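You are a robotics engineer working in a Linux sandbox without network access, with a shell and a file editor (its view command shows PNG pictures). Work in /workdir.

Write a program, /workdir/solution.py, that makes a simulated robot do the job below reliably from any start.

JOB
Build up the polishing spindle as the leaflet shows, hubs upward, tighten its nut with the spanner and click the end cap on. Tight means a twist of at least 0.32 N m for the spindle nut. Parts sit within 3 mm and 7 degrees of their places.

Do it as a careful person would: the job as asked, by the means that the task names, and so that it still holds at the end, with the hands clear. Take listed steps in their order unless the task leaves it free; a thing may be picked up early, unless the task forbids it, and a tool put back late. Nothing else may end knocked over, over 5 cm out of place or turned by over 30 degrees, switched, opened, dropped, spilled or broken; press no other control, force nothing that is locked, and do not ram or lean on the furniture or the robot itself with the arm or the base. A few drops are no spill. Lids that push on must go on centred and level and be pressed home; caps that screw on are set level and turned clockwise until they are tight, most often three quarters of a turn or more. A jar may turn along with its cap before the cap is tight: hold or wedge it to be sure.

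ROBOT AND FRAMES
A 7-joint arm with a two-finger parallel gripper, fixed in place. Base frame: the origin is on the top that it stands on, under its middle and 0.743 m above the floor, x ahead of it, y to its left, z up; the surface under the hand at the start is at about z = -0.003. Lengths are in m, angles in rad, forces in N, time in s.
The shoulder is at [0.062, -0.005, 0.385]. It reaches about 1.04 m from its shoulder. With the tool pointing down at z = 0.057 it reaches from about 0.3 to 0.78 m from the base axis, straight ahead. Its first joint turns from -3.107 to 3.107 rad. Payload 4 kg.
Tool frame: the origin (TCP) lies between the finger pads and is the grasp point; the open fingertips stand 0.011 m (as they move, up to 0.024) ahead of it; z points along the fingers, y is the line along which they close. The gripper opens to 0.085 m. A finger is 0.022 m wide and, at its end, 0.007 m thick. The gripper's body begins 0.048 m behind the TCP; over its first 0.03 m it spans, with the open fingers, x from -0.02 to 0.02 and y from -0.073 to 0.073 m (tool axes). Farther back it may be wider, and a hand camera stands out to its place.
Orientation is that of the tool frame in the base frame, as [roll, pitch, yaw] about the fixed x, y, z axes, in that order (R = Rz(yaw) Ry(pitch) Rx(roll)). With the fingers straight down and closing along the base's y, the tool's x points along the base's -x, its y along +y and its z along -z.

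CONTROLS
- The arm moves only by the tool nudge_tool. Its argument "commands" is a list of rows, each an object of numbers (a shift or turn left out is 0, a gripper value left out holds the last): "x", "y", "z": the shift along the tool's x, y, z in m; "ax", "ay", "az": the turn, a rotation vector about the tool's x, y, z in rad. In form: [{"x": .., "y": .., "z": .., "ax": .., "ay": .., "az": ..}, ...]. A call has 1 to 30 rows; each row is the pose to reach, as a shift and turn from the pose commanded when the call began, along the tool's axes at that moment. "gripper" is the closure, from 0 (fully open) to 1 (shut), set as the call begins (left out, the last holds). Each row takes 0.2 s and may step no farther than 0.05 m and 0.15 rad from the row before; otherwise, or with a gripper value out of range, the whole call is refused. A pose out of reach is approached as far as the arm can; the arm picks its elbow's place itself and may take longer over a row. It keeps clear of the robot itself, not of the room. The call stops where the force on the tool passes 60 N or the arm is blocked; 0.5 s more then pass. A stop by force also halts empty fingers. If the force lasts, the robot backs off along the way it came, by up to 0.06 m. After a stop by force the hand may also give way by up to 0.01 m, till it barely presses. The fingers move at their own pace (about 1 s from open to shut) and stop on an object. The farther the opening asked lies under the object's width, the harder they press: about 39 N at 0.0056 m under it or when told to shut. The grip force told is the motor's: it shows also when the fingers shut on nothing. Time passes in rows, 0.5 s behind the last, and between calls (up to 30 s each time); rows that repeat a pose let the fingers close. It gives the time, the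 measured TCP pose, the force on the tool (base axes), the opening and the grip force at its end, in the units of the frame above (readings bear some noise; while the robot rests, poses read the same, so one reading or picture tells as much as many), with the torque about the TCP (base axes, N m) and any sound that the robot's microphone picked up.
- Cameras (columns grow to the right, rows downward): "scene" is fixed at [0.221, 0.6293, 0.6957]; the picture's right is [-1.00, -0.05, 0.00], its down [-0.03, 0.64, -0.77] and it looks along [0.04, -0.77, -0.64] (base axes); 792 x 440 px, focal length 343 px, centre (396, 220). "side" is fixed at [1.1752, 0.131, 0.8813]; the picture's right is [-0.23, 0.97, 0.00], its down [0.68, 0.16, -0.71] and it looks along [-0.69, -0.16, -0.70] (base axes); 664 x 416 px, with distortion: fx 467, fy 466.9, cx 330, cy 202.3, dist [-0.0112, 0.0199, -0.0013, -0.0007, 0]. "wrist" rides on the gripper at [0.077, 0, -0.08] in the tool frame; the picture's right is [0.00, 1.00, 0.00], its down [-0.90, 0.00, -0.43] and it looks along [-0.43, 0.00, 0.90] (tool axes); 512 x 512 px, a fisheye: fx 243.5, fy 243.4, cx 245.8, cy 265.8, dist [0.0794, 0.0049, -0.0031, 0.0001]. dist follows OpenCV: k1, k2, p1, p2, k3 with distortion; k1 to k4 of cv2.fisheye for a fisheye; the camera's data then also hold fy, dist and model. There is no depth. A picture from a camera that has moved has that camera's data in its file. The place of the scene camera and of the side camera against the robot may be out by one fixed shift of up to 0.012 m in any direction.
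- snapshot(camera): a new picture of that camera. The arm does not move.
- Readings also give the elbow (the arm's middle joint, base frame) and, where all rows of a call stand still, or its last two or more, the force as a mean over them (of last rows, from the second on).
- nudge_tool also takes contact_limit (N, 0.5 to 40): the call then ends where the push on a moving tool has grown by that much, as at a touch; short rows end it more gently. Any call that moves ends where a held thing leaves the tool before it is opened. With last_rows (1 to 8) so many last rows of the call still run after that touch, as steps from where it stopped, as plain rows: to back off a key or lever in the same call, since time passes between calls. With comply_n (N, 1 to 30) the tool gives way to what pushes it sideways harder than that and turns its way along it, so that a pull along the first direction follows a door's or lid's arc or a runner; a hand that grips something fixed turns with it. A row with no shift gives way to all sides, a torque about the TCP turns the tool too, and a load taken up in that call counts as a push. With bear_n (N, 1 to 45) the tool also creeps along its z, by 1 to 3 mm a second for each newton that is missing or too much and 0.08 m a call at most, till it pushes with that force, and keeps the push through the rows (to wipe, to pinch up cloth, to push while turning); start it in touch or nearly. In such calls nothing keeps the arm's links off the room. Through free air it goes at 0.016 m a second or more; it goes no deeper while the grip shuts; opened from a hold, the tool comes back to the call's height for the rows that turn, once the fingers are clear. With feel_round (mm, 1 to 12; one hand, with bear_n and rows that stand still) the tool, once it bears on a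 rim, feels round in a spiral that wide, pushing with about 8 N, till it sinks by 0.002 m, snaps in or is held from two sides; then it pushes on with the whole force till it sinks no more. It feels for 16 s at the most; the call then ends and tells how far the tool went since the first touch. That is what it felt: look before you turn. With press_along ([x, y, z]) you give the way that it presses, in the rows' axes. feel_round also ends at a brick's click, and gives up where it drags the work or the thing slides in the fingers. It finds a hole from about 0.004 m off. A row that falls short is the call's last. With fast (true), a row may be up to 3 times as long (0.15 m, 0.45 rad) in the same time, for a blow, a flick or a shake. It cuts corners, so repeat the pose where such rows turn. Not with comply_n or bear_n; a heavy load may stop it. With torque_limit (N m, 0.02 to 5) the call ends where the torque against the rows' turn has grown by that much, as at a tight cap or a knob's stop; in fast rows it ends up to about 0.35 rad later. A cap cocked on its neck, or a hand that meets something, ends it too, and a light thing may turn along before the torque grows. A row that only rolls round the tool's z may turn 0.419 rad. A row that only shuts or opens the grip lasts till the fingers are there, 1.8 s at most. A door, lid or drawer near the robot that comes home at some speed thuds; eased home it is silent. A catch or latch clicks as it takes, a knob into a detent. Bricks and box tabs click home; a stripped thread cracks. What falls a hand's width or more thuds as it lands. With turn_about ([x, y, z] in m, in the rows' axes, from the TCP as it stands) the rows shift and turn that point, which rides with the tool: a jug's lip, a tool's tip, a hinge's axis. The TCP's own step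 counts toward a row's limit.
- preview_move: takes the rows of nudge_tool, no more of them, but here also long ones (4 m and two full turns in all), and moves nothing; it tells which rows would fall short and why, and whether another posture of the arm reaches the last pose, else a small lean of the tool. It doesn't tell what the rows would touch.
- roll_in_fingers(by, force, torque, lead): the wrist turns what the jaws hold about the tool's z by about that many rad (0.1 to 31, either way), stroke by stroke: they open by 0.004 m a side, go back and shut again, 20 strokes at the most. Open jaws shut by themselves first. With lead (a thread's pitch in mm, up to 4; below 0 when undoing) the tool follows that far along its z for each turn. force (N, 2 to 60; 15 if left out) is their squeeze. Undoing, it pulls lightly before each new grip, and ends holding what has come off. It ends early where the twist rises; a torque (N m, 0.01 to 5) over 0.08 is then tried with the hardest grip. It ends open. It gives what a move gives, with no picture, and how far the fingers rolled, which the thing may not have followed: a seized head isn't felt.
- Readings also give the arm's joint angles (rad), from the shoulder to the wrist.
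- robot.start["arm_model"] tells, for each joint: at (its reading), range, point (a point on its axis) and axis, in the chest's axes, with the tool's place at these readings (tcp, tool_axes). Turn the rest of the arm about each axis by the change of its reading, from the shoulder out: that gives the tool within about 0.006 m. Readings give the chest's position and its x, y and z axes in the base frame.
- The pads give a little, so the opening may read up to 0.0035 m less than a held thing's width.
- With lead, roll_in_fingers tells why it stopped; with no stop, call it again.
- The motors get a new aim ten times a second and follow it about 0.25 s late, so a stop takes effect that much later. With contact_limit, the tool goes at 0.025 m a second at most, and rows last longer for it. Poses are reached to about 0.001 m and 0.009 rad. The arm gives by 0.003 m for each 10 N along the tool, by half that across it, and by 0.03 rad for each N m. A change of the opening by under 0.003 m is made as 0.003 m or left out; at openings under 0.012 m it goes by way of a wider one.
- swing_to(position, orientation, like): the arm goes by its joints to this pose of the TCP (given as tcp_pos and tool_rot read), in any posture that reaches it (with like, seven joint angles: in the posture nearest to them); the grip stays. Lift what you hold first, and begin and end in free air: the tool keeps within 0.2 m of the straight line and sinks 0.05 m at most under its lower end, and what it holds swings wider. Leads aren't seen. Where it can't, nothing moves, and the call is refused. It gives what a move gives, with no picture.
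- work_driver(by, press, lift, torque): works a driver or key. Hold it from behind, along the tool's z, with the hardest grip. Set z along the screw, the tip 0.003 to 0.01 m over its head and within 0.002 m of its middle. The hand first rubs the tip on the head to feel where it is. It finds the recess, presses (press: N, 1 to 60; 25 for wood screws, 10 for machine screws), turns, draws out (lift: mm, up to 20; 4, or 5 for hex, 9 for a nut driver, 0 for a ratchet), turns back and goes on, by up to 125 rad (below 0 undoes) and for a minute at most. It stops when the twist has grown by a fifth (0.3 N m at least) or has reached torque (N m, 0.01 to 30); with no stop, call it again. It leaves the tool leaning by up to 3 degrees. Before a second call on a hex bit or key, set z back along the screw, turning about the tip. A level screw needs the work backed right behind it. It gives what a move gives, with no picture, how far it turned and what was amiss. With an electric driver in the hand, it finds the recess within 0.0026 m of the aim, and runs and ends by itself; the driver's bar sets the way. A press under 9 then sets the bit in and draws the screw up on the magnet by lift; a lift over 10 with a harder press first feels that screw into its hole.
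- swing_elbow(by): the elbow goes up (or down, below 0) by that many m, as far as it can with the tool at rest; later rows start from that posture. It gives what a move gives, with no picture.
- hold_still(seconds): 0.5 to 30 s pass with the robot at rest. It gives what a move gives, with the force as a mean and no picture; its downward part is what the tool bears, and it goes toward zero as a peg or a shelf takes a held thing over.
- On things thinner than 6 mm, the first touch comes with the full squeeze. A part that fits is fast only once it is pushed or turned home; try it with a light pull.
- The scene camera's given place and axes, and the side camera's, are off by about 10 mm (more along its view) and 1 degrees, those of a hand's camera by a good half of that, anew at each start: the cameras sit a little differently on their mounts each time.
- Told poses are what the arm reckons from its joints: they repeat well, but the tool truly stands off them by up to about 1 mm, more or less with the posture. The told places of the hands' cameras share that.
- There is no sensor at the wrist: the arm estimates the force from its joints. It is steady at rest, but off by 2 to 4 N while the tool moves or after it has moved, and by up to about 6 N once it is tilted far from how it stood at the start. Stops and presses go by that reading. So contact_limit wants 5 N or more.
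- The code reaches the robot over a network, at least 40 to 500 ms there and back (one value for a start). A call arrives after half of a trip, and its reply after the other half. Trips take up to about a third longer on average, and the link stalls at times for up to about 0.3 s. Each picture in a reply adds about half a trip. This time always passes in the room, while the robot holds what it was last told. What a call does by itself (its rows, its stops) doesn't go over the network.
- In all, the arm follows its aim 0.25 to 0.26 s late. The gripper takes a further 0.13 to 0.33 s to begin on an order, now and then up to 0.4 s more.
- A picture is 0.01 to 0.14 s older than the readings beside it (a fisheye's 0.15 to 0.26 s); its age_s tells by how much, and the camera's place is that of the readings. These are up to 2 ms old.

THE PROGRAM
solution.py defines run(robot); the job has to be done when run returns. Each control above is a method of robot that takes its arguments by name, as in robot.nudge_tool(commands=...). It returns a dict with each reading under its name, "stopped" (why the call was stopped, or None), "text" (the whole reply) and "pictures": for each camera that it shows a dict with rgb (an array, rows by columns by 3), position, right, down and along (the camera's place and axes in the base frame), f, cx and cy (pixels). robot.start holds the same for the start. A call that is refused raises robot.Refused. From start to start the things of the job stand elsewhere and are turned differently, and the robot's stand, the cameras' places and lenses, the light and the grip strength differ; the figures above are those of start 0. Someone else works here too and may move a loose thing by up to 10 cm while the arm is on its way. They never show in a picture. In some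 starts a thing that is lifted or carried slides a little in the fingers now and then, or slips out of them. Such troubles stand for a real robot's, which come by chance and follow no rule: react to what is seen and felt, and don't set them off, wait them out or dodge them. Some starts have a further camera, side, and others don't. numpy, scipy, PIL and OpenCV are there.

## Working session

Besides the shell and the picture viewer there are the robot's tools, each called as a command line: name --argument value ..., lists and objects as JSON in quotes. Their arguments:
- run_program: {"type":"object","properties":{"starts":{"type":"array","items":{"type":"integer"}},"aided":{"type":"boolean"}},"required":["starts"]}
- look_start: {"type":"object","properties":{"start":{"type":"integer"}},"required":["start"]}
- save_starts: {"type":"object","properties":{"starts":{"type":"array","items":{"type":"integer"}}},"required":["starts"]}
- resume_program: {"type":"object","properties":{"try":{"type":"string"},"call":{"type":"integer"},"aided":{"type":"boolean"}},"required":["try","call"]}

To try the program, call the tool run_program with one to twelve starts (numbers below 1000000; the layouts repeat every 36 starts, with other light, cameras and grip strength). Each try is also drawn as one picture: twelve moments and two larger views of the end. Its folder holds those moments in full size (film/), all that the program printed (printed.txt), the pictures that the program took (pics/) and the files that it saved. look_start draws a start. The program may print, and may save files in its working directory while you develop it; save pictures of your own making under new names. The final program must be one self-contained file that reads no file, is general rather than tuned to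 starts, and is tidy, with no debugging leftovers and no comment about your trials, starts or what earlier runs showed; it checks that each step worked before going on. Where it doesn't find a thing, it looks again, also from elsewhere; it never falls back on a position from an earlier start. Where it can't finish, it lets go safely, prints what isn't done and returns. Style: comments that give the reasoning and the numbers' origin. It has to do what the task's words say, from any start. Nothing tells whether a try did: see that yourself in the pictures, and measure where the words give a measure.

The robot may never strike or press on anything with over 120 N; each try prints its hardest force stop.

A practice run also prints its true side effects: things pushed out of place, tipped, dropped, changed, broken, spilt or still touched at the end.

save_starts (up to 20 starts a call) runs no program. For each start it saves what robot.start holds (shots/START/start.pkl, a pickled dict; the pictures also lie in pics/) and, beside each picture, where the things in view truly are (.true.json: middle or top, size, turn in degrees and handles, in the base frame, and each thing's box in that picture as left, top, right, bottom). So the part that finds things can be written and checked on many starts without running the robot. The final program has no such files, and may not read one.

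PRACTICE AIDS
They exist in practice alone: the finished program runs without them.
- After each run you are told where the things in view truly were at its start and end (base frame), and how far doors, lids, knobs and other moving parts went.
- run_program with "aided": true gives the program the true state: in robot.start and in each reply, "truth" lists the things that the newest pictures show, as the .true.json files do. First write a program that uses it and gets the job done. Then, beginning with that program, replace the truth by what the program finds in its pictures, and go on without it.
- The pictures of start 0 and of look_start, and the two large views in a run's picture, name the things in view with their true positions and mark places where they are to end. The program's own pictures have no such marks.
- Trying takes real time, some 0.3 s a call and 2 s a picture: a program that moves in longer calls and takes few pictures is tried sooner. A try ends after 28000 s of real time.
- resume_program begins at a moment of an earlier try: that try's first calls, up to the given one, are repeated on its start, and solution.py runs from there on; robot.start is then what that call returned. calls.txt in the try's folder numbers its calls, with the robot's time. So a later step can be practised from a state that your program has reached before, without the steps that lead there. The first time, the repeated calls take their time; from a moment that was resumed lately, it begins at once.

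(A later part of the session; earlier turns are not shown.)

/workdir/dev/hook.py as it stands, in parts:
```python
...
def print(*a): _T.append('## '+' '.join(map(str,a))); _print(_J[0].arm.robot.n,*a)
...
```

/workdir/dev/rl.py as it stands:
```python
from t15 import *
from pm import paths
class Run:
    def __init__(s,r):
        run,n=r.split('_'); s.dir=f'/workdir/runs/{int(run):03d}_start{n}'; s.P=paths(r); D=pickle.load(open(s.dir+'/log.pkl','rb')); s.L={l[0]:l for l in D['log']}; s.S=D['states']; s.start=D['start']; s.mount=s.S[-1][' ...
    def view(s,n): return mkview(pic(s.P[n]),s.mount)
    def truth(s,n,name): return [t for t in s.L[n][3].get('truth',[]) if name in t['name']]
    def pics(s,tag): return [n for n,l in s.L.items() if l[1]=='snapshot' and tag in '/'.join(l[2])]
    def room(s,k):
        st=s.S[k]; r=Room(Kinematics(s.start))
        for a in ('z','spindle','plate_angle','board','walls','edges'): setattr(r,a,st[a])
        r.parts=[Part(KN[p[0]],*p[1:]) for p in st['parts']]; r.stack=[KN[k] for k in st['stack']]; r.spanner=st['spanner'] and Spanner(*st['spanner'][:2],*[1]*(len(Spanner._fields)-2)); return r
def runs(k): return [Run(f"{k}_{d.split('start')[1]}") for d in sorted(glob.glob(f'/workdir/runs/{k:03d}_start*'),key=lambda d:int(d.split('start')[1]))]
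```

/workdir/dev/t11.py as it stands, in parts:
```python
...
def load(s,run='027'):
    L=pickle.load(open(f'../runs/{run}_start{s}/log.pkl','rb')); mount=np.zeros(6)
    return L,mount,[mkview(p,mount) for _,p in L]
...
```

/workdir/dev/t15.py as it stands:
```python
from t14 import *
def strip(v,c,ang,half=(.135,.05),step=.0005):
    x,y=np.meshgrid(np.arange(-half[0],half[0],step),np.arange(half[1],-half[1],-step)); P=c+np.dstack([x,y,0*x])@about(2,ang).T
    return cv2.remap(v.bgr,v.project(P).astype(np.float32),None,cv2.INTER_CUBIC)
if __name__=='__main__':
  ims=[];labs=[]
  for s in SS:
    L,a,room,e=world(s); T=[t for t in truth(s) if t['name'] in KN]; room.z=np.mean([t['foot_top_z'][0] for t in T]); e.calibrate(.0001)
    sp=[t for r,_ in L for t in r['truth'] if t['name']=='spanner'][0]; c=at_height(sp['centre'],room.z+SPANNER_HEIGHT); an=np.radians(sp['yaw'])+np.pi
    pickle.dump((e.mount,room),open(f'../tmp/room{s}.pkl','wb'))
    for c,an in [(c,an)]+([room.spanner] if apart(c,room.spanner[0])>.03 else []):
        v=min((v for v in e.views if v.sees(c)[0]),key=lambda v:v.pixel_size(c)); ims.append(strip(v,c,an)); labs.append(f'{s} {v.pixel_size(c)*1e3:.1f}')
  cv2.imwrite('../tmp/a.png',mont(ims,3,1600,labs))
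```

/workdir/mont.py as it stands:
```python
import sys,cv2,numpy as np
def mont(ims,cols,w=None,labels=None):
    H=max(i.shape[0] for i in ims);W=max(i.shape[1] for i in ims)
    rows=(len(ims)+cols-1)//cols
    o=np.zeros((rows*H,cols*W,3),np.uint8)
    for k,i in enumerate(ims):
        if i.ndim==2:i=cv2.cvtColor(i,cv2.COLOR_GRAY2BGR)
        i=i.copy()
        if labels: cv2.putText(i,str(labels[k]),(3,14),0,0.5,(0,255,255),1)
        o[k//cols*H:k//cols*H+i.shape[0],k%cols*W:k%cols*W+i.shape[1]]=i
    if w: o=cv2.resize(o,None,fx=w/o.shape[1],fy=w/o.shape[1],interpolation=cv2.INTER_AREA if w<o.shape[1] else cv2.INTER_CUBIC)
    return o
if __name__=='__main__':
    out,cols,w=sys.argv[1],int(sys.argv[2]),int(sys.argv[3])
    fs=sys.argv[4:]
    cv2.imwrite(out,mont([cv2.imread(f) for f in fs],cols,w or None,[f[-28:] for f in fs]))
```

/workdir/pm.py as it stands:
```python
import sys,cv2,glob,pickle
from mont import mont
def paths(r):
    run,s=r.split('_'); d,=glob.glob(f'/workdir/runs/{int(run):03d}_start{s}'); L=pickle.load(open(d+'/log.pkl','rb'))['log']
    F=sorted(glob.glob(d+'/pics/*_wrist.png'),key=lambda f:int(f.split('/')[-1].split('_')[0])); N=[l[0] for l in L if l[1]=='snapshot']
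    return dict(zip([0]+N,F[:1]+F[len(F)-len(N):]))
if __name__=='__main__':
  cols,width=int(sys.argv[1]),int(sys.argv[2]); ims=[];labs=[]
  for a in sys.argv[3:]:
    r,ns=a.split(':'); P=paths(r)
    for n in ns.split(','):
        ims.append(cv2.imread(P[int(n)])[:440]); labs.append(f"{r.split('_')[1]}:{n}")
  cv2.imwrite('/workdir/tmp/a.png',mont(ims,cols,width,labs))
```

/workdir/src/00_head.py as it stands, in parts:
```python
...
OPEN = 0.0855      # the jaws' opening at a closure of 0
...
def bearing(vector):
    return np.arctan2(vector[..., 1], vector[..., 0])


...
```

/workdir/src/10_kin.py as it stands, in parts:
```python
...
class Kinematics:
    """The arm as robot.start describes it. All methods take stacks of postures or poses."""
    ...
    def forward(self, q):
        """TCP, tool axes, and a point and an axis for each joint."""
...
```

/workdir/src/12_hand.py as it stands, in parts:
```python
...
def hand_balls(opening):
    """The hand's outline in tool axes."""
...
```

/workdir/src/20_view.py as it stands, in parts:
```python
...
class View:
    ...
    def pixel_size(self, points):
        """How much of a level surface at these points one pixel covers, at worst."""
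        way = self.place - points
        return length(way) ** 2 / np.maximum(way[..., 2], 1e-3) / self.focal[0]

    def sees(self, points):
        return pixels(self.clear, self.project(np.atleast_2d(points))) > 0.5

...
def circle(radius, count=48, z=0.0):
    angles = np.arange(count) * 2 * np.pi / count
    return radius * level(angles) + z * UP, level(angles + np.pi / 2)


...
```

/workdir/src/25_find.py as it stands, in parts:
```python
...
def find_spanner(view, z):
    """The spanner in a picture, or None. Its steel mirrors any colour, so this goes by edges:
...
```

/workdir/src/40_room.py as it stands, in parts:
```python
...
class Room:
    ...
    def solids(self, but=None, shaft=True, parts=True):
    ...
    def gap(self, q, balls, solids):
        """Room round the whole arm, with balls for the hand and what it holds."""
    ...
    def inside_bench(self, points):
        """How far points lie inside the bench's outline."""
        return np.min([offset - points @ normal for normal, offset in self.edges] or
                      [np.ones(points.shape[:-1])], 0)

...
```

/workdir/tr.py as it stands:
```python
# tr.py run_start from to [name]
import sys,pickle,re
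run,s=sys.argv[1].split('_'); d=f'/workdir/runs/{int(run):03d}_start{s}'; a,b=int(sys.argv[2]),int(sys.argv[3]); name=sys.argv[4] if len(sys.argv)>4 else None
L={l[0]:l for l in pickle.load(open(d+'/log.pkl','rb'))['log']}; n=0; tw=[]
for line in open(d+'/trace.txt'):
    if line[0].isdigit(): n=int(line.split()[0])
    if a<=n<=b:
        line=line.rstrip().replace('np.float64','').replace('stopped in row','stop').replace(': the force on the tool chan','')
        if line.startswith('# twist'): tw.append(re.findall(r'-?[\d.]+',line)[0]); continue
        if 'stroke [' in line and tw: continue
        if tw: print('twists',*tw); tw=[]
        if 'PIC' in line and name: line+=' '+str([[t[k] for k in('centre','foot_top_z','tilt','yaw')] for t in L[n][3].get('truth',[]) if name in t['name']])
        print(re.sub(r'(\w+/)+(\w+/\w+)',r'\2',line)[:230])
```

```bash
cd /workdir; python - <<'E'
import pickle
L=pickle.load(open('runs/037_start26/log.pkl','rb'))['log']
for l in L:
    s=l[3]['stopped']
    if s and 'changed by' not in s: print(l[0],l[2],s[:200])
E
python tr.py 37_19 425 1026 | grep -v "PIC\|engage\|stroke/face_nut\|tighten/stroke\|/jaws" | cut -c1-170 | head -150
```

```text
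180 ['stack', 'take', 'pick'] stopped in row 3: the held thing left the tool; the commanded pose is now the measured one
316 ['look', 'travel', 'swing', 'swing_toward'] the force on the tool passed its limit at 82 N (the readings are from after the stop); the commanded pose is now the measured one
384 ['run_nut_down', 'roll_nut'] the twist at the wrist rose to the torque asked for
477 ['stand_clear'] stopped in row 7: the held thing left the tool; the commanded pose is now the measured one
twists 0.49 0.49 0.34 0.34 0.23 0.23
431 1062 swing/swing_toward [732.5 -164.9 721.0] F[2 -3 -2] o18.0
432 1068 swing/swing_toward [770.2 -36.5 700.9] F[4 -1 -0] o18.0
433 1074 swing/swing_toward [522.0 -205.5 303.4] F[3 1 -1] o18.0
# follow_slot slot[-95.6 -4.1 0.0] side 1 pitch 0.4 yaw 76.1 true yaw 77.0 tilt 2 dc[0.3 -1.1 -3.8] ft[-13.8 7.2]
# follow_slot slot[-95.9 -4.1 0.0] side 1 pitch 0.1 yaw 77.0 true yaw 78.0 tilt 3 dc[0.2 -1.4 -3.3] ft[-15.3 7.7]
439 1081 swing/swing_toward [522.1 -197.1 310.6] F[2 -1 -2] o18.0
440 1087 swing/swing_toward [859.6 9.9 317.7] F[2 0 -1] o18.0
441 1091 swing/swing_toward [750.6 69.4 288.5] F[3 -2 -0] o18.0
442 1094 swing/swing_toward [487.1 99.1 303.9] F[2 -1 -2] o18.0
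# follow_slot slot[-95.5 -4.1 0.0] side 1 pitch -0.4 yaw -76.8 true yaw -76.0 tilt 3 dc[1.0 -0.4 -3.1] ft[-15.1 7.9]
# follow_slot slot[-95.4 -4.1 0.0] side 1 pitch 0.1 yaw -76.8 true yaw -76.0 tilt 2 dc[0.7 -0.9 -3.6] ft[-14.6 7.4]
448 1103 swing/swing_toward [489.6 93.6 310.0] F[1 2 -2] o18.0
449 1111 swing/swing_toward [543.0 470.1 269.6] F[2 -0 -1] o18.0
450 1114 swing/swing_toward [632.4 388.8 320.3] F[0 0 -1] o18.0
451 1119 swing/swing_toward [465.5 87.7 303.3] F[-1 1 -1] o18.0
# follow_slot slot[-96.0 -4.1 0.0] side 1 pitch 2.2 yaw -67.5 true yaw -66.0 tilt 2 dc[0.7 -1.3 -6.7] ft[-15.7 2.3]
# follow_slot slot[-96.3 -4.1 0.0] side 1 pitch -0.6 yaw -68.4 true yaw -67.0 tilt 4 dc[0.3 -0.4 -6.5] ft[-20.5 7.5]
# face_nut 47.8 37.0 [3.2 -1.6 234.0] pull 0.7
twists -0.31 -0.22 -0.22 0.08 0.08 0.2 0.2 0.21 0.21 0.15 0.15 -0.06 -0.06 0.05 0.05 0.04 0.04 0.11 0.11 0.03 0.03 0.01 0.01 0.26 0.26 0.49 0.49 0.7 0.7 0.76 0.76 0.74 0.
497 1197 swing/swing_toward [533.5 108.2 302.5] F[1 -1 -0] o18.0
# follow_slot slot[-91.9 -3.9 0.0] side 1 pitch 0.2 yaw -95.9 true yaw -95.0 tilt 4 dc[0.0 -1.3 -7.3] ft[-20.3 6.7]
# follow_slot slot[-91.8 -3.9 0.0] side 1 pitch -0.5 yaw -94.1 true yaw -93.0 tilt 5 dc[0.2 -1.0 -6.8] ft[-21.8 8.2]
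503 1205 swing/swing_toward [533.3 99.1 310.0] F[-2 -0 -3] o18.0
504 1211 swing/swing_toward [760.2 -166.3 669.8] F[1 -2 -2] o18.0
505 1218 swing/swing_toward [706.0 -108.4 504.8] F[5 -1 -2] o18.0
506 1222 swing/swing_toward [470.3 -184.2 303.0] F[6 3 -1] o18.0
# follow_slot slot[-92.3 -4.0 0.0] side 1 pitch -0.2 yaw 55.8 true yaw 57.0 tilt 4 dc[0.1 -1.5 -6.4] ft[-21.4 7.6]
# follow_slot slot[-91.4 -3.9 0.0] side 1 pitch -0.2 yaw 56.0 true yaw 57.0 tilt 4 dc[-0.6 -0.9 -6.6] ft[-20.6 7.4]
# face_nut 37.6 43.0 [1.4 -0.9 234.0] pull 0.25
twists -0.13 0.33 0.33 0.36 0.36 0.29 0.29 0.37 0.37 0.3 0.3 0.31 0.31 0.26 0.26 0.26 0.26 0.42 0.42 0.36 0.36 0.76 0.76 0.62 0.62
530 1271 swing/swing_toward [666.4 -198.2 290.3] F[-1 0 0] o18.0
531 1276 swing/swing_toward [639.7 -13.8 351.2] F[-1 -1 -2] o18.0
532 1278 swing/swing_toward [494.0 96.4 380.4] F[-0 -1 -2] o18.0
533 1280 swing/swing_toward [494.1 96.0 303.2] F[0 0 -1] o18.0
# follow_slot slot[-89.2 -3.8 0.0] side 1 pitch 0.1 yaw -78.4 true yaw -77.0 tilt 4 dc[0.9 -0.9 -7.1] ft[-21.1 7.9]
# follow_slot slot[-89.0 -3.8 0.0] side 1 pitch -0.2 yaw -79.6 true yaw -78.0 tilt 4 dc[0.7 -1.3 -7.2] ft[-21.2 7.8]
## Trying to tighten the nut and put the spanner back: there is no clear way for the arm.
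539 1291 swing/swing_toward [488.8 111.5 380.5] F[1 1 -4] o18.0
540 1296 swing/swing_toward [610.2 65.4 350.1] F[-1 0 1] o18.0
541 1300 swing/swing_toward [531.8 -77.0 320.7] F[2 0 0] o18.0
542 1302 swing/swing_toward [330.6 -174.6 310.3] F[1 -3 0] o18.0
543 1305 swing/swing_toward [330.8 -174.7 187.8] F[0 0 0] o18.0
544 1308 recover/put_back [331.8 -175.1 46.8] F[-0 -1 0] o18.0
545 1310 recover/put_back [291.9 -174.6 47.1] F[-0 0 -2] o18.0
546 1313 recover/put_back [292.6 -175.4 33.7] F[-1 1 2] o18.0 stop 7g
548 1316 put_back/shift [292.2 -175.4 54.3] F[0 -2 -2] o35.7
549 1317 put_back/shift [291.2 -142.9 77.6] F[0 -0 0] o35.7
551 1324 swing/swing_toward [355.5 -86.0 181.1] F[-0 -2 -3] o85.3
# find_spanner Spanner(middle=array([ 0.2923, -0.1745,  0.0118]), way=(1.5707963267948966), score=(0.38939458835112006))
555 1334 swing/swing_toward [292.1 -149.8 67.9] F[2 -1 0] o36.4
558 1337 tighten/take [292.5 -172.2 45.3] F[1 -1 -1] o36.4
559 1339 tighten/take [292.4 -172.1 27.4] F[-0 -2 -1] o36.4
561 1342 tighten/take [291.6 -172.2 47.7] F[0 -1 -2] o0.0 stop 2: the held thing left the too
## Trying to tighten the nut and put the spanner back: it slipped out of the fingers.
563 1350 swing/swing_toward [375.6 -59.7 160.0] F[0 1 1] o85.3
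564 1354 swing/swing_toward [344.2 -144.0 202.7] F[-0 -0 -1] o85.3
567 1362 swing/swing_toward [456.6 -284.8 201.8] F[1 1 -0] o85.3
568 1365 swing/swing_toward [352.0 -192.1 181.0] F[2 1 1] o85.3
# find_spanner Spanner(middle=array([ 0.2907, -0.1744,  0.0118]), way=(1.5489797111449675), score=(0.38762935529282216))
572 1378 swing/swing_toward [639.1 -171.7 424.1] F[1 -0 1] o35.7
573 1386 swing/swing_toward [290.7 -149.7 309.8] F[1 -0 2] o35.7
574 1390 swing/swing_toward [291.4 -149.5 67.3] F[1 -1 1] o35.7
577 1393 tighten/take [289.8 -172.7 46.0] F[-0 -0 1] o35.7
578 1395 tighten/take [290.0 -172.1 28.3] F[-1 1 1] o35.7
580 1398 tighten/take [289.5 -172.1 47.5] F[-1 -0 -5] o18.4
581 1400 tighten/take [325.0 -151.6 48.3] F[-2 -2 -2] o18.4
582 1403 tighten/take [323.9 -152.0 187.8] F[1 -2 -3] o18.4
583 1407 swing/swing_toward [323.8 -152.4 379.5] F[1 -2 -3] o18.4
584 1411 swing/swing_toward [686.0 -132.4 381.9] F[2 -0 0] o18.4
585 1415 swing/swing_toward [764.5 -119.2 383.6] F[3 1 -1] o18.4
586 1420 swing/swing_toward [529.1 -200.8 304.0] F[3 3 0] o18.4
# follow_slot slot[-94.2 -4.0 0.0] side 1 pitch 1.1 yaw 79.0 true yaw 80.0 tilt 2 dc[0.7 -1.4 0.3] ft[-5.7 6.3]
# follow_slot slot[-94.2 -4.0 0.0] side 1 pitch 0.2 yaw 79.2 true yaw 80.0 tilt 2 dc[1.1 -1.3 0.5] ft[-8.5 8.5]
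# face_nut 1.8 4.0 [0.9 -0.3 234.0] pull 0.7
twists 0.11 0.41 0.41 0.84 0.84 0.82 0.82 0.82 0.82 0.56 0.56 0.57 0.57 0.26 0.26 0.36 0.36 0.33 0.33 0.31 0.31 0.48 0.48 0.39 0.39 0.08 0.08 0.29 0.29 0.57 0.57 0.36 0.3
632 1500 swing/swing_toward [660.7 -213.8 304.5] F[0 -1 0] o18.0
633 1505 swing/swing_toward [686.9 -99.9 343.6] F[1 0 -2] o18.0
634 1508 swing/swing_toward [496.1 99.4 379.9] F[2 -2 -2] o18.0
635 1510 swing/swing_toward [496.2 99.3 304.8] F[0 -1 -3] o18.0
# follow_slot slot[-93.5 -4.0 0.0] side 1 pitch -0.4 yaw -80.3 true yaw -79.0 tilt 1 dc[1.5 -0.5 -0.5] ft[-8.5 8.5]
# follow_slot slot[-93.4 -4.0 0.0] side 1 pitch 0.3 yaw -80.4 true yaw -79.0 tilt 1 dc[1.4 -0.4 0.0] ft[-8.0 7.0]
641 1518 swing/swing_toward [499.2 94.6 310.8] F[0 1 -1] o18.0
642 1524 swing/swing_toward [850.8 -48.0 327.1] F[2 2 -0] o18.0
643 1529 swing/swing_toward [509.4 -198.6 304.1] F[5 0 0] o18.0
# follow_slot slot[-93.6 -4.0 0.0] side 1 pitch -0.4 yaw 71.9 true yaw 73.0 tilt 1 dc[0.6 -1.2 0.1] ft[-7.9 8.1]
# follow_slot slot[-92.4 -4.0 0.0] side 1 pitch 0.0 yaw 71.8 true yaw 73.0 tilt 1 dc[0.4 -1.2 -0.4] ft[-7.4 6.6]
# face_nut 60.0 58.0 [0.4 -0.4 234.0] pull 0.45
twists 0.35 0.45 0.45 0.56 0.56 0.6 0.6 0.59 0.59 0.51 0.51 0.58 0.58 0.47 0.47 0.28 0.28 0.5 0.5 0.67 0.67 0.41 0.41 0.28 0.28 0.44 0.44 0.39 0.39 0.45 0.45 0.42 0.42 0.
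677 1593 swing/swing_toward [701.3 -137.1 317.4] F[2 -1 -1] o18.0
678 1598 swing/swing_toward [625.2 21.6 357.6] F[1 -2 -0] o18.0
679 1601 swing/swing_toward [467.6 85.9 380.2] F[1 1 -2] o18.0
680 1602 swing/swing_toward [468.0 85.9 303.1] F[-0 -1 -1] o18.0
# follow_slot slot[-92.8 -4.0 0.0] side 1 pitch 0.0 yaw -68.2 true yaw -67.0 tilt 1 dc[1.8 -0.8 -0.3] ft[-7.3 7.7]
# follow_slot slot[-93.1 -4.0 0.0] side 1 pitch 0.0 yaw -68.2 true yaw -67.0 tilt 1 dc[2.1 -0.9 0.2] ft[-7.8 7.2]
686 1611 swing/swing_toward [536.7 104.7 303.9] F[-1 -3 -2] o18.0
# follow_slot slot[-93.0 -4.0 0.0] side 1 pitch 0.0 yaw -95.0 true yaw -94.0 tilt 1 dc[1.6 -1.4 -0.8] ft[-7.8 7.2]
# follow_slot slot[-92.9 -4.0 0.0] side 1 pitch 0.3 yaw -95.7 true yaw -94.0 tilt 1 dc[1.2 -0.3 -0.6] ft[-7.6 7.4]
# face_nut 12.5 11.0 [1.6 -0.6 234.0] pull 0.25
twists -0.36 -0.12 -0.12 -0.07 -0.07 0.06 0.06 0.17 0.17 0.09 0.09 0.23 0.23 0.34 0.34 0.17 0.17 0.15 0.15 -0.03 -0.03 -0.21 -0.21 -0.19 -0.19
710 1662 swing/swing_toward [941.8 -162.2 370.4] F[2 0 -1] o18.0
711 1666 swing/swing_toward [891.1 -179.3 351.0] F[5 1 1] o18.0
712 1670 swing/swing_toward [519.5 -199.7 303.6] F[3 1 -1] o18.0
# follow_slot slot[-92.4 -4.0 0.0] side 1 pitch -0.7 yaw 75.7 true yaw 77.0 tilt 2 dc[0.7 -1.0 -0.5] ft[-9.5 8.5]
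# follow_slot slot[-92.5 -4.0 0.0] side 1 pitch 0.1 yaw 75.7 true yaw 77.0 tilt 1 dc[0.2 -0.9 -0.3] ft[-7.3 7.7]
# face_nut 59.4 1.0 [-0.1 -0.4 234.0] pull 0.7
twists 0.34 0.73 0.73 0.63 0.63 1.1 1.1 1.04 1.04 0.93 0.93 0.76 0.76 0.72 0.72 0.43 0.43 0.78 0.78 0.5 0.5 0.55 0.55 0.43 0.43 0.47 0.47 0.63 0.63 0.72 0.72 0.69 0.69 0.
758 1752 swing/swing_toward [651.7 -227.4 306.5] F[0 -0 -0] o18.0
759 1756 swing/swing_toward [688.8 -115.7 352.9] F[2 -0 -2] o18.0
760 1760 swing/swing_toward [503.2 99.6 379.8] F[2 -2 -3] o18.0
761 1761 swing/swing_toward [503.8 99.1 303.4] F[-2 -0 1] o18.0
# follow_slot slot[-93.0 -4.0 0.0] side 1 pitch 0.0 yaw -82.6 true yaw -81.0 tilt 1 dc[1.9 -1.2 -0.5] ft[-8.5 7.5]
# follow_slot slot[-92.7 -4.0 0.0] side 1 pitch 0.0 yaw -82.9 true yaw -82.0 tilt 1 dc[1.1 -1.1 -0.2] ft[-8.2 7.8]
# face_nut 24.2 21.0 [0.9 -0.8 234.0] pull 0.25
twists -0.46 0.12 0.12 0.13 0.13 -0.13 -0.13 0.11 0.11 0.11 0.11 0.57 0.57 0.28 0.28 0.44 0.44 0.48 0.48 0.66 0.66 0.64 0.64 0.45 0.45
785 1807 swing/swing_toward [529.0 103.1 304.1] F[1 -3 -3] o18.0
# follow_slot slot[-92.8 -4.0 0.0] side 1 pitch -0.1 yaw -92.2 true yaw -91.0 tilt 1 dc[2.1 -1.0 0.2] ft[-7.8 7.2]
# follow_slot slot[-92.7 -4.0 0.0] side 1 pitch 0.1 yaw -92.9 true yaw -92.0 tilt 1 dc[1.8 -1.2 -0.2] ft[-8.2 6.8]
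# face_nut 17.8 13.0 [1.4 -0.4 234.0] pull 0.25
twists -0.1 0.06 0.06 -0.08 -0.08 -0.09 -0.09 0.03 0.03 -0.05 -0.05 0.05 0.05 0.03 0.03 0.19 0.19 0.17 0.17 0.02 0.02 0.08 0.08 0.19 0.19
809 1853 swing/swing_toward [546.6 104.2 304.0] F[-1 -2 -4] o18.0
# follow_slot slot[-92.9 -4.0 0.0] side 1 pitch -0.8 yaw -99.5 true yaw -98.0 tilt 2 dc[1.2 -0.5 -0.6] ft[-9.6 8.4]
# follow_slot slot[-93.1 -4.0 0.0] side 1 pitch 0.0 yaw -98.5 true yaw -97.0 tilt 1 dc[2.2 -0.6 -0.6] ft[-7.6 7.4]
# face_nut 10.1 7.0 [1.4 -0.6 234.0] pull 0.25
twists 0.21 0.33 0.33 0.56 0.56 0.35 0.35 0.25 0.25 0.06 0.06 0.07 0.07 0.19 0.19 0.17 0.17 -0.22 -0.22 -0.1 -0.1 -0.3 -0.3 -0.13 -0.13
833 1903 swing/swing_toward [723.9 -191.9 727.0] F[1 -2 -3] o18.0
834 1909 swing/swing_toward [772.5 -52.0 711.0] F[5 -2 -2] o18.0
835 1915 swing/swing_toward [513.4 -198.3 304.3] F[5 1 0] o18.0
# follow_slot slot[-92.7 -4.0 0.0] side 1 pitch -0.1 yaw 73.3 true yaw 74.0 tilt 1 dc[0.8 -1.0 -0.2] ft[-8.2 7.8]
# follow_slot slot[-92.5 -4.0 0.0] side 1 pitch -0.1 yaw 72.7 true yaw 74.0 tilt 1 dc[0.8 -0.9 -0.3] ft[-8.3 7.7]
# face_nut 57.9 59.0 [-0.0 -0.2 234.0] pull 0.7
twists -0.28 0.02 0.02 0.15 0.15 0.21 0.21 0.12 0.12 0.17 0.17 0.11 0.11 0.16 0.16 0.27 0.27 0.47 0.47 0.51 0.51 0.15 0.15 0.32 0.32 0.23 0.23 0.36 0.36 0.25 0.25 0.21 0.
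# follow_slot slot[-92.6 -4.0 0.0] side 1 pitch -0.5 yaw 35.5 true yaw 37.0 tilt 1 dc[0.7 -0.6 0.1] ft[-7.9 8.1]
883 2000 swing/swing_toward [629.6 -206.5 344.3] F[2 2 -0] o18.0
884 2006 swing/swing_toward [331.7 -172.3 188.2] F[-0 -1 -4] o18.0
885 2010 tighten/put_back [331.7 -172.8 47.8] F[-0 -2 -2] o18.0
886 2012 tighten/put_back [291.6 -172.7 48.6] F[2 -0 -1] o18.0
887 2015 tighten/put_back [291.8 -172.5 28.4] F[2 -0 1] o18.0 stop 9g
889 2018 put_back/shift [292.0 -172.5 48.5] F[1 -0 -3] o35.7
890 2019 put_back/shift [291.5 -142.0 75.1] F[2 -0 -1] o35.7
## Trying to tighten the nut and put the spanner back: the spanner met no resistance.
892 2027 swing/swing_toward [232.3 -167.7 293.3] F[1 0 -1] o85.3
# find_spanner Spanner(middle=array([ 0.2919, -0.1736,  0.0118]), way=(1.5707963267948966), score=(0.5277142887349678))
896 2038 swing/swing_toward [292.1 -149.0 68.2] F[2 -2 -1] o35.7
899 2042 tighten/take [291.4 -170.8 45.3] F[-0 0 -1] o35.7
900 2044 tighten/take [291.2 -171.2 27.6] F[-2 -0 0] o35.7
902 2047 tighten/take [291.2 -170.7 47.8] F[-0 -0 -6] o18.4
903 2050 tighten/take [331.4 -171.4 47.6] F[-2 0 -3] o18.4
904 2053 tighten/take [331.4 -171.9 187.5] F[0 1 -2] o18.4
905 2057 swing/swing_toward [280.3 -217.6 363.6] F[-1 -1 -5] o18.4
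```

```bash
cd /workdir; python tr.py 37_34 36 60 spanner | cut -c1-170 | head -30
```

```text
36 107 swing/swing_toward [294.4 414.5 310.1] F[1 -1 2] o0.0
37 110 swing/swing_toward [353.2 251.9 309.5] F[0 1 1] o0.0
38 113 swing/swing_toward [353.3 251.6 43.0] F[0 1 1] o0.0
39 114 feel_bench/point_at [353.7 252.4 44.4] F[0 1 0] o0.0
40 118 feel_bench/shift [353.2 252.4 19.7] F[0 0 3] o0.0 stop 14
41 120 back_off/shift [353.3 252.2 79.5] F[2 0 1] o0.0
# calibrate [0.1 -0.8 13.2 -1.4 8.7 -4.2] sp[299.2 363.1 -4.1] parts 15 None
42 135 look/jaws [353.5 252.3 79.5] F[2 0 1] o84.8
43 137 swing/swing_toward [353.9 252.1 160.3] F[-0 0 1] o84.8
44 140 swing/swing_toward [249.6 305.7 309.7] F[1 -0 2] o84.8
45 142 swing/swing_toward [215.2 314.5 201.0] F[1 0 2] o84.8
47 PIC look/picture [[[-0.109, 0.342, 0.01], [0.004, 0.016], 2, -96.0]]
48 149 swing/swing_toward [293.8 315.3 309.7] F[1 -0 1] o84.8
49 157 swing/swing_toward [497.4 256.0 200.7] F[0 1 1] o84.8
51 PIC look/picture []
52 164 swing/swing_toward [506.1 466.0 356.9] F[2 -1 5] o84.8
53 169 swing/swing_toward [208.6 198.2 310.2] F[2 -2 3] o84.8
54 171 swing/swing_toward [209.2 197.6 179.4] F[3 -2 1] o84.8
56 PIC look/picture [[[-0.109, 0.342, 0.01], [0.004, 0.016], 2, -96.0]]
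57 176 swing/swing_toward [209.4 197.9 310.3] F[3 -1 2] o84.8
58 182 swing/swing_toward [491.4 305.8 374.1] F[3 0 2] o84.8
59 186 swing/swing_toward [419.1 90.4 290.7] F[3 0 2] o84.8
```

```bash
cd /workdir; python tr.py 37_26 303 324 mop | cut -c1-200; echo; python tr.py 37_19 388 431 nut | cut -c1-200 | grep -v jaws
```

```text
303 582 pick/jaws [344.4 178.5 17.3] F[0 -1 0] o51.6
304 583 take/pick [348.8 154.7 65.4] F[0 0 -2] o49.9
# pick flange at[344 187 -5] off[-12.2 0.0 20.1] lean 0.92
305 586 swing/swing_toward [429.4 110.3 309.9] F[1 1 -2] o49.9
306 588 swing/swing_toward [550.3 -12.4 284.8] F[0 1 -2] o49.9
307 589 lower_onto_spindle/carry [550.5 -12.3 285.8] F[0 1 -2] o49.9
309 PIC carry/picture [[[0.556, -0.005, 0.188], [0.174, 0.202], 0, -110.0]]
# carry flange off[-11.4 0.0 21.2] err[-0.1 0.1 0.8] tilt 1
310 591 lower_onto_spindle/lead [549.1 -13.7 270.0] F[2 1 -2] o49.9
311 594 lower_onto_spindle/lead [549.8 -12.5 224.0] F[-0 2 -1] o49.9 stop 6g
# lower_onto_spindle flange [0.2 0.7 -0.3] sp[556.0 -5.5 -4.6]
312 596 let_go/jaws [549.7 -12.4 223.9] F[-0 2 -1] o63.6
313 597 back_off/shift [518.6 -49.5 259.9] F[2 2 -4] o63.6
# persist ('put on the flange (step 13)', True, 313)
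314 598 look/jaws [518.8 -49.4 259.6] F[2 2 -4] o85.2
315 599 swing/swing_toward [518.8 -50.1 309.7] F[1 2 -2] o85.2
316 603 swing/swing_toward [583.8 22.1 255.9] F[2 0 -2] o85.6 the force on the tool passed its limit at 82
317 607 swing/swing_toward [521.0 -2.4 310.5] F[0 2 -2] o85.2
318 608 swing/swing_toward [433.1 30.6 200.2] F[2 0 -2] o85.2
320 PIC look/picture [[[0.556, -0.005, 0.188], [0.174, 0.202], 0, -109.0]]
321 612 swing/swing_toward [433.8 31.1 310.6] F[1 3 -2] o85.2
322 618 swing/swing_toward [802.0 -40.7 324.8] F[1 3 -2] o85.2
323 621 swing/swing_toward [631.3 -127.6 179.0] F[1 0 -2] o85.2

389 965 tighten/take [291.2 -172.3 48.3] F[-1 -0 -4] o18.4
390 967 tighten/take [332.0 -171.9 48.7] F[-0 -1 -2] o18.4
391 970 tighten/take [331.2 -172.3 188.6] F[1 -2 -2] o18.4
392 974 swing/swing_toward [182.9 -180.5 378.1] F[0 -2 -2] o18.4
393 980 swing/swing_toward [603.4 143.7 405.2] F[2 1 -2] o18.0
394 984 swing/swing_toward [704.3 140.5 514.4] F[3 0 -0] o18.0
395 988 swing/swing_toward [730.2 97.2 584.7] F[2 1 -2] o18.0
396 995 swing/swing_toward [355.1 47.6 518.8] F[-1 -3 -3] o18.0
397 997 swing/swing_toward [485.6 94.3 303.8] F[1 -1 -2] o18.0
399 PIC follow_slot/picture [[[0.54, -0.048, 0.228], [0.223, 0.233], 0, -37.0]]
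# follow_slot slot[-97.4 -4.2 0.0] side 1 pitch 2.4 yaw -76.4 true yaw -75.0 tilt 0 dc[0.5 -0.7 -3.3] ft[-9.2 2.8]
400 1001 stroke/face_nut [487.2 94.4 254.9] F[-1 -2 -1] o18.0
402 PIC follow_slot/picture [[[0.54, -0.048, 0.228], [0.223, 0.233], 0, -37.0]]
# follow_slot slot[-97.9 -4.2 0.0] side 1 pitch 0.4 yaw -75.8 true yaw -75.0 tilt 2 dc[0.5 -0.8 -3.5] ft[-13.5 6.5]
# face_nut 25.2 23.0 [2.8 -0.5 234.0] pull 0.45
403 1006 stroke/engage [466.4 67.8 243.9] F[0 -0 -1] o18.0
404 1012 stroke/engage [516.3 72.9 242.7] F[-1 8 -3] o18.0
405 1016 stroke/engage [515.0 71.5 243.0] F[-3 19 -3] o18.4
twists -0.52 -0.25 -0.25 -0.16 -0.16 -0.13 -0.13 -0.14 -0.14 0.27 0.27 0.34 0.34 0.39 0.39 0.35 0.35 0.48 0.48 0.31 0.31 0.36 0.36 0.16 0.16 0.39 0.39 0.2 0.2 0.25 0.25 0.38 0.38 0.47 0.47 0.21 0.21 0
431 1062 swing/swing_toward [732.5 -164.9 721.0] F[2 -3 -2] o18.0
```

```bash
cd /workdir; python pm.py 3 1500 37_34:47,56 37_26:313
```

```text
Traceback (most recent call last):
  File "/workdir/pm.py", line 12, in <module>
    ims.append(cv2.imread(P[int(n)])[:440]); labs.append(f"{r.split('_')[1]}:{n}")
                          ~^^^^^^^^
KeyError: 313
```

View /workdir/runs/037_start34/film.png

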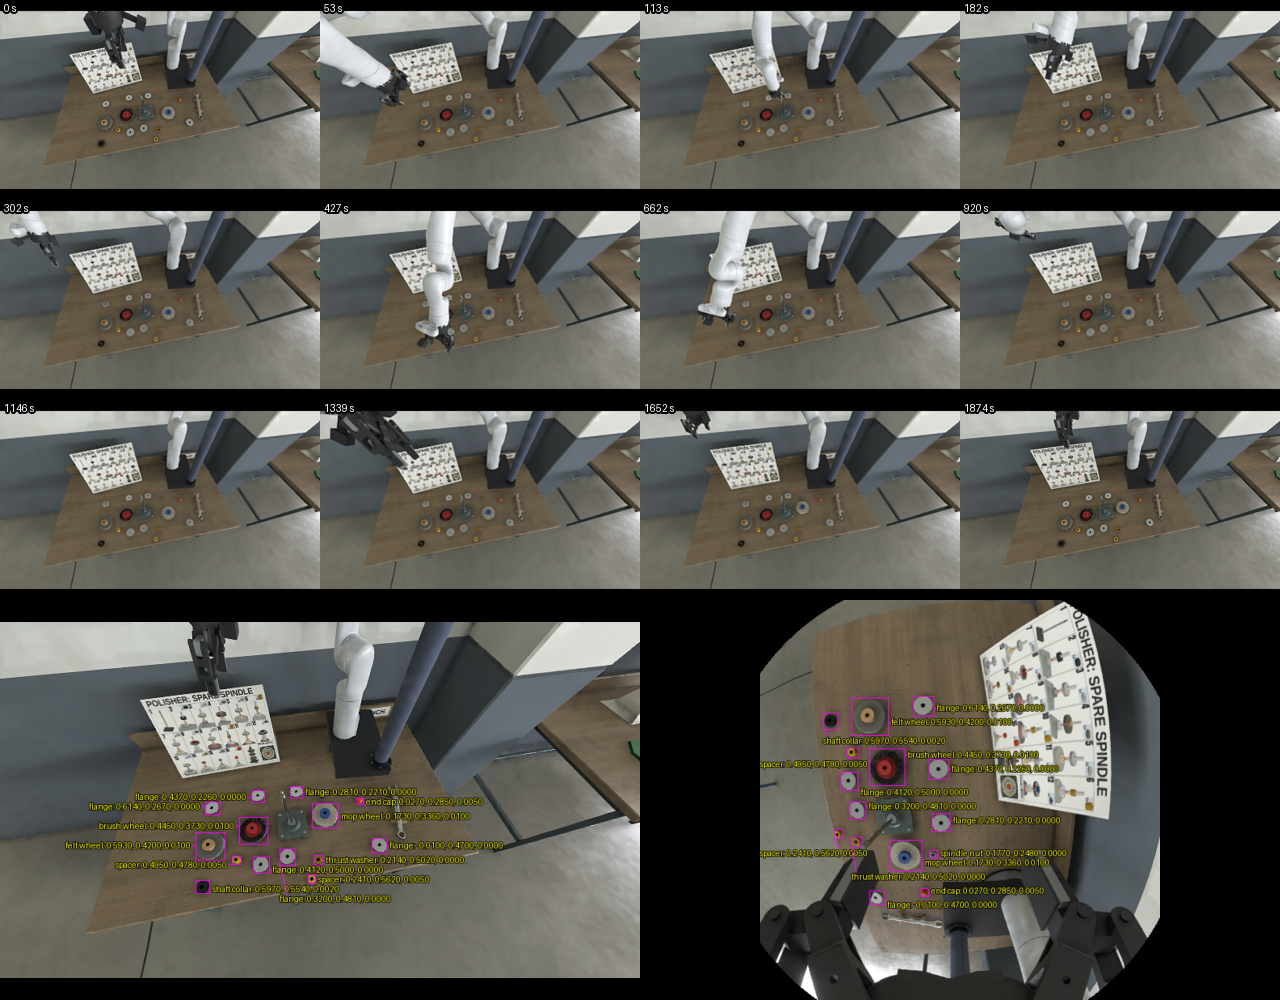

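```bash
cd /workdir/dev; cat > t51.py <<'E'
from rl import *
np.set_printoptions(suppress=True,precision=3,linewidth=200)
r=Run('37_26'); k=[i for i,s in enumerate(r.S) if s['n']==313][0]; room=r.room(k)
print([ (p.kind.name,round(p.score,2),p.place) for p in room.parts])
a=np.array(r.L[315][3]['joint angles']); b=np.array(r.L[316][4]['like']); c=np.array(r.L[316][3]['joint angles'])
print(a,b,c,sep='\n'); print((c-a)/(b-a)); print(r.L[316][4]); print(r.L[316][3]['text'])
q=np.linspace(a,b,15); print(np.c_[room.kin.forward(q)[0],room.gap(q,hand_balls(OPEN),room.solids())])
print(room.gap(c[None],hand_balls(OPEN),room.solids()))
r=Run('37_34'); room=r.room(0); print(room.edges,room.walls,room.inside_bench(np.array([-.109,.342,0])))
for n in r.pics('')[:45]:
    t=[x for x in r.truth(n,'spanner') if x['name']=='spanner']
    if t:
        v=r.view(n); c=np.array(t[0]['centre']); print(n,v.sees(c),round(v.pixel_size(c)*1e3,1),find_spanner(v,r.z))
E
python t51.py; cd ..; grep -h -B1 -A1 OTHER runs/037_*/trace.txt | cut -c1-200; python pm.py 2 1024 37_34:47,56
```

```text
[('spindle nut', np.float64(0.79), array([ 0.323,  0.012, -0.005])), ('end cap', np.float64(0.67), array([ 0.46 , -0.044, -0.005])), ('thrust washer', np.float64(0.42), array([ 0.252,  0.127, -0.005]))]
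[-0.634  0.499  0.054  2.025  1.957 -1.063 -0.721]
[ 0.547  0.365  0.017  2.273  0.811  0.087 -1.875]
[-0.023  0.435  0.12   2.135  1.461 -0.316 -1.885]
[ 0.518  0.477 -1.784  0.444  0.433  0.65   1.008]
{'position': [0.444558806705843, 0.2035286583754783, 0.22373449015228944], 'like': [0.5465007929732174, 0.3649100078387324, 0.016994538249762027, 2.2725535395717174, 0.8108154567141508, 0.08680289049367684, -1.875296755573415], 'orientation': [-2.774794762587199, -0.26582376206336655, -0.5980152230684115]}
t: 603.1
tcp_pos: [0.5838, 0.0221, 0.2559]
tool_rot: [-2.651, -0.449, -0.562]
wrist_force: [1.7, 0.2, -1.9]
ft_torque: [-0.03, -0.06, 0.17]
opening: 0.0856
grip_force: 0.4
joint angles: [-0.023, 0.435, 0.12, 2.135, 1.461, -0.316, -1.885]
elbow: [0.2381, -0.0091, 0.7661]
chest position: [-0.0002, 0.0004, 0.3848]
chest axes: [[1.0, 0.0011, 0.0], [-0.0011, 1.0, 0.0], [0.0, 0.0, 1.0]]
stops so far: 1, the hardest at 82 N
stopped: the force on the tool passed its limit at 82 N (the readings are from after the stop); the commanded pose is now the measured one
[[ 0.518 -0.05   0.31   0.058]
 [ 0.539 -0.029  0.307  0.058]
 [ 0.557 -0.007  0.304  0.059]
 [ 0.57   0.015  0.301  0.053]
 [ 0.579  0.038  0.297  0.051]
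 [ 0.584  0.06   0.293  0.05 ]
 [ 0.585  0.082  0.288  0.042]
 [ 0.581  0.103  0.281  0.042]
 [ 0.573  0.123  0.274  0.05 ]
 [ 0.561  0.142  0.267  0.061]
 [ 0.545  0.159  0.258  0.063]
 [ 0.525  0.173  0.25   0.064]
 [ 0.502  0.186  0.241  0.064]
 [ 0.475  0.196  0.232  0.065]
 [ 0.445  0.204  0.224  0.065]]
[0.002]
[(array([0.996, 0.087, 0.   ]), np.float64(1.0229691246032666)), (array([-0.087,  0.996,  0.   ]), np.float64(0.5660968977256376)), (array([-0.996, -0.087,  0.   ]), np.float64(0.07260118955740062)), (array([ 0.087, -0.996,  0.   ]), np.float64(0.2677171611103238))] [(array([ 0.087, -0.996,  0.   ]), np.float64(0.22771716111032378)), (array([0.996, 0.087, 0.   ]), np.float64(1.1029691246032667)), (array([-0.996, -0.087,  0.   ]), np.float64(0.15260118955740062))] -0.006176768514900621
47 [False] 3.3 None
56 [False] 3.3 None
65 [False] 3.8 None
68 [ True] 1.9 Spanner(middle=array([-0.111,  0.342,  0.01 ]), way=np.float64(1.4311699866353502), score=np.float64(0.5421377756140933))
75 [False] 2.0 None
93 [False] 2.1 Spanner(middle=array([-0.109,  0.342,  0.01 ]), way=np.float64(1.457349925415265), score=np.float64(0.2547543809042024))
128 [False] 2.6 None
136 [ True] 2.5 Spanner(middle=array([-0.112,  0.342,  0.01 ]), way=np.float64(1.4224433403753787), score=np.float64(0.43547586006857125))
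158 [False] 1.1 None
161 [ True] 1.3 Spanner(middle=array([-0.111,  0.343,  0.01 ]), way=np.float64(1.4398966328953218), score=np.float64(0.48868367176362304))
214 482 pick/travel/swing/swing_toward [481.7 -142.4 1036.6] F[-6 4 2] o34.8  
# OTHER POSTURE [-1.17 -0.03 0.04 1.50 1.86 -1.45 -0.46] [-0.995, -0.038, 0.199, 1.506, 1.869, -1.445, -0.464]
215 487 pick/travel/swing/swing_toward [459.4 -214.8 752.9] F[-1 3 6] o34.8  
--
365 865 tighten/take/jaws [719.6 271.6 202.9] F[-2 3 1] o36.0  
# OTHER POSTURE [0.29 1.23 0.01 0.66 1.38 0.02 -1.26] [0.295, 1.229, 0.023, 0.654, 1.189, 0.023, -1.08]
366 869 take/travel/swing/swing_toward [1010.5 274.5 332.4] F[-2 1 2] o36.0  
--
438 993 find_spanner/sweep/look/jaws [770.8 226.9 86.8] F[-3 2 2] o85.3  
# OTHER POSTURE [0.22 1.16 0.05 0.79 1.23 -0.10 -0.65] [0.208, 1.161, 0.014, 0.794, 1.105, -0.089, -0.494]
439 998 look/travel/swing/swing_toward [1003.1 219.5 331.0] F[-4 3 2] o85.3  
--
790 1966 look/travel/swing/swing_toward [400.4 -92.1 447.6] F[-0 2 2] o85.1  
# OTHER POSTURE [-0.08 0.01 -0.01 1.67 1.81 0.09 -0.72] [0.141, 0.009, 0.225, 1.677, 1.798, 0.084, -0.712]
791 1970 look/travel/swing/swing_toward [681.3 -75.4 740.0] F[-4 3 -0] o85.1  
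--
1021 2569 look/travel/swing/swing_toward [293.6 -73.5 320.7] F[0 2 1] o85.1  
# OTHER POSTURE [-0.66 -0.02 0.00 2.07 0.31 1.43 -2.48] [-0.356, -0.03, 0.297, 2.082, 0.312, 1.431, -2.487]
1022 2574 look/travel/swing/swing_toward [140.7 -177.7 380.2] F[-1 2 2] o85.1  
--
178 PIC find_spanner/sweep/look/picture
# OTHER POSTURE [0.33 0.52 -0.08 1.56 -1.20 -0.07 0.11] [0.34, 0.524, -0.056, 1.567, -1.038, -0.063, -0.056]
179 497 look/travel/swing/swing_toward [766.2 269.9 448.4] F[4 -3 4] o84.8  
--
350 PIC find_spanner/sweep/look/picture
# OTHER POSTURE [-0.42 0.00 -0.32 1.87 -0.01 1.66 -2.29] [-0.218, -0.003, -0.126, 1.88, -0.016, 1.658, -2.285]
351 972 look/travel/swing/swing_toward [237.8 -10.4 425.0] F[-1 -0 1] o84.8  
--
477 1316 look/travel/swing/swing_toward [447.0 408.0 353.0] F[1 0 4] o85.3  
# OTHER POSTURE [-0.07 -0.03 0.00 2.07 0.31 0.72 -0.68] [0.084, -0.035, 0.157, 2.08, 0.312, 0.712, -0.679]
478 1321 look/travel/swing/swing_toward [441.5 -88.9 383.0] F[3 -2 1] o85.3  
```

View /workdir/tmp/a.png

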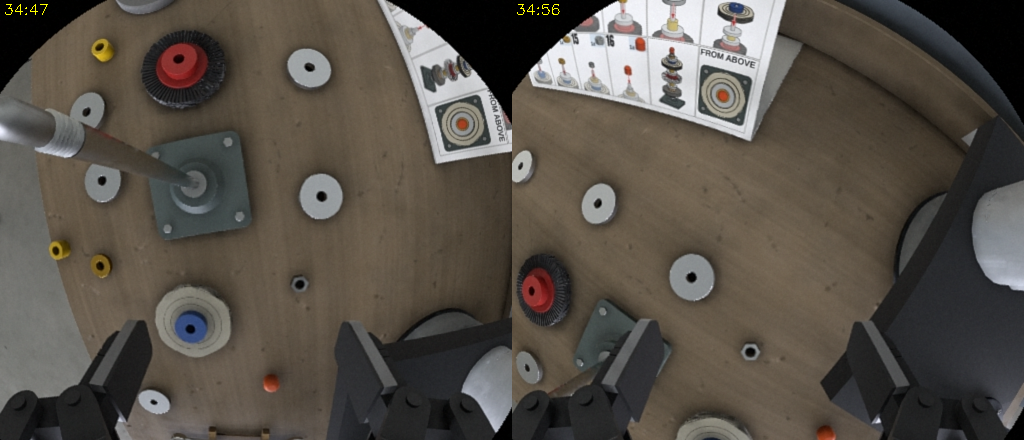

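```bash
cd /workdir/dev; cat > t52.py <<'E'
from rl import *
np.set_printoptions(suppress=True,precision=2,linewidth=200)
X=[]
for r in runs(35)+runs(37):
    kin=Kinematics(r.start); room=r.room(0)
    e=room.edges; print(r.name,'size %.2f %.2f'%(e[0][1]+e[2][1],e[1][1]+e[3][1]),np.array([o for _,o in e]),round(np.degrees(bearing(e[0][0]))))
    for n,l in r.L.items():
        if l[1]=='swing_to' and n>1:
            p=r.L[n-1]; a=np.array(p[3]['joint angles']); b=np.array(l[4]['like']); c=np.array(l[3]['joint angles'])
            X.append((r.name,n,p[1],l[3]['t']-p[3]['t'],a,b,c,l[3]['text']))
pickle.dump(X,open('../tmp/sw.pkl','wb'))
import collections
print(collections.Counter(tuple(x.split(':')[0] for x in t[-1].split('\n')) for t in X).most_common(5))
Y=[x for x in X if x[2]=='swing_to']
d=np.array([np.abs(x[5]-x[4]).max() for x in Y]); t=np.array([x[3] for x in Y])
im=np.full((600,900,3),255,np.uint8)
for a,b in zip(d,t): cv2.circle(im,(int(a*170),600-int(b*35)),2,(0,0,0),-1)
cv2.imwrite('../tmp/a.png',im); print(len(X),len(Y))
E
python t52.py; grep -n "^31[4-7]" ../runs/037_start26/calls.txt | cut -c1-200
```

```text
35_12 size 0.82 1.26 [0.52 0.33 0.3  0.93] 46
314:314 598.0 s nudge_tool
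315:315 599.4 s swing_to
316:316 603.1 s swing_to
317:317 606.8 s swing_toTraceback (most recent call last):
  File "/workdir/dev/t52.py", line 9, in <module>
    p=r.L[n-1]; a=np.array(p[3]['joint angles']); b=np.array(l[4]['like']); c=np.array(l[3]['joint angles'])
                           ~~~~^^^^^^^^^^^^^^^^
KeyError: 'joint angles'
```

View /workdir/tmp/a.png

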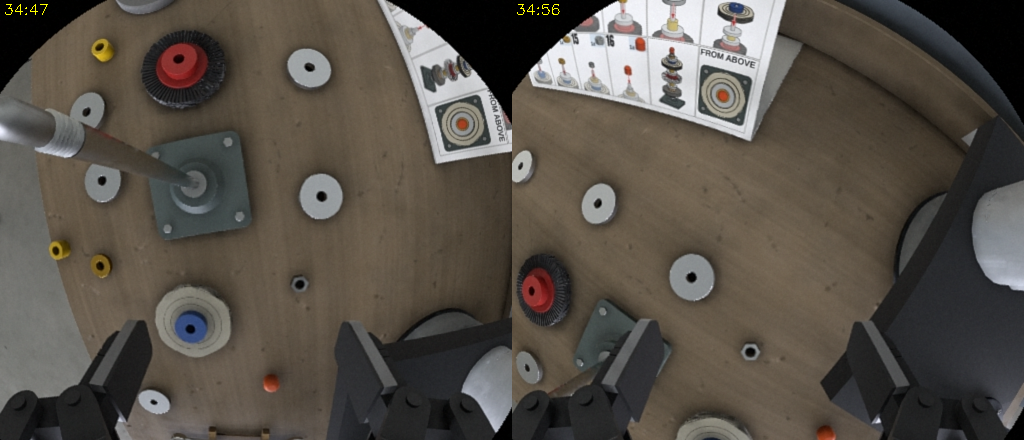

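```bash
cd /workdir/dev; sed -i "s/p=r.L\[n-1\];/p=r.L[n-1]; p=r.L[n-2] if p[1]=='snapshot' else p;/" t52.py; python t52.py
```

```text
35_12 size 0.82 1.26 [0.52 0.33 0.3  0.93] 46
35_13 size 0.83 1.31 [0.51 0.17 0.32 1.14] 42
35_15 size 0.82 1.29 [0.58 0.21 0.24 1.08] 88
35_16 size 0.82 1.24 [0.56 0.17 0.26 1.08] 42
35_18 size 0.82 1.28 [0.5  0.06 0.32 1.22] 86
35_19 size 1.34 0.82 [1.18 0.12 0.16 0.7 ] 6
35_20 size 0.83 1.32 [0.55 0.33 0.28 0.99] 48
35_21 size 1.38 0.82 [1.21 0.45 0.17 0.37] 7
35_22 size 1.33 0.83 [0.99 0.57 0.33 0.25] 2
35_23 size 0.82 1.19 [0.52 0.08 0.3  1.11] 46
35_24 size 0.82 1.11 [0.53 0.1  0.29 1.01] 46
35_25 size 0.83 1.20 [0.55 0.18 0.28 1.02] 44
37_3 size 1.37 0.82 [1.26 0.69 0.11 0.13] 0
37_19 size 1.34 0.82 [1.18 0.12 0.16 0.7 ] 6
37_22 size 1.33 0.83 [0.99 0.57 0.33 0.25] 2
37_26 size 0.83 1.40 [0.23 0.13 0.6  1.27] 89
37_27 size 0.83 1.28 [0.51 0.07 0.33 1.21] 41
37_28 size 0.83 1.14 [0.53 0.1  0.3  1.05] 39
37_29 size 0.83 1.41 [0.12 0.14 0.71 1.26] 85
37_30 size 0.83 1.13 [0.53 0.07 0.3  1.06] 41
37_31 size 0.83 1.18 [0.54 0.06 0.28 1.12] 85
37_32 size 0.83 1.33 [0.55 0.19 0.28 1.14] 84
37_33 size 0.83 1.30 [0.56 0.12 0.27 1.18] 88
37_34 size 1.10 0.83 [1.02 0.57 0.07 0.27] 5
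[(('t', 'tcp_pos', 'tool_rot', 'wrist_force', 'ft_torque', 'opening', 'grip_force', 'joint angles', 'elbow', 'chest position', 'chest axes'), 3162), (('t', 'tcp_pos', 'tool_rot', 'wrist_force', 'ft_torque', 'opening', 'grip_force', 'joint angles', 'elbow', 'chest position', 'chest axes', 'stops so far'), 35), (('t', 'tcp_pos', 'tool_rot', 'wrist_force', 'ft_torque', 'opening', 'grip_force', 'joint angles', 'elbow', 'chest position', 'chest axes', 'heard', 'stopped'), 6), (('t', 'tcp_pos', 'tool_rot', 'wrist_force', 'ft_torque', 'opening', 'grip_force', 'joint angles', 'elbow', 'chest position', 'chest axes', 'stopped'), 2), (('t', 'tcp_pos', 'tool_rot', 'wrist_force', 'ft_torque', 'opening', 'grip_force', 'joint angles', 'elbow', 'chest position', 'chest axes', 'stops so far', 'stopped'), 1)]
3206 1567
```

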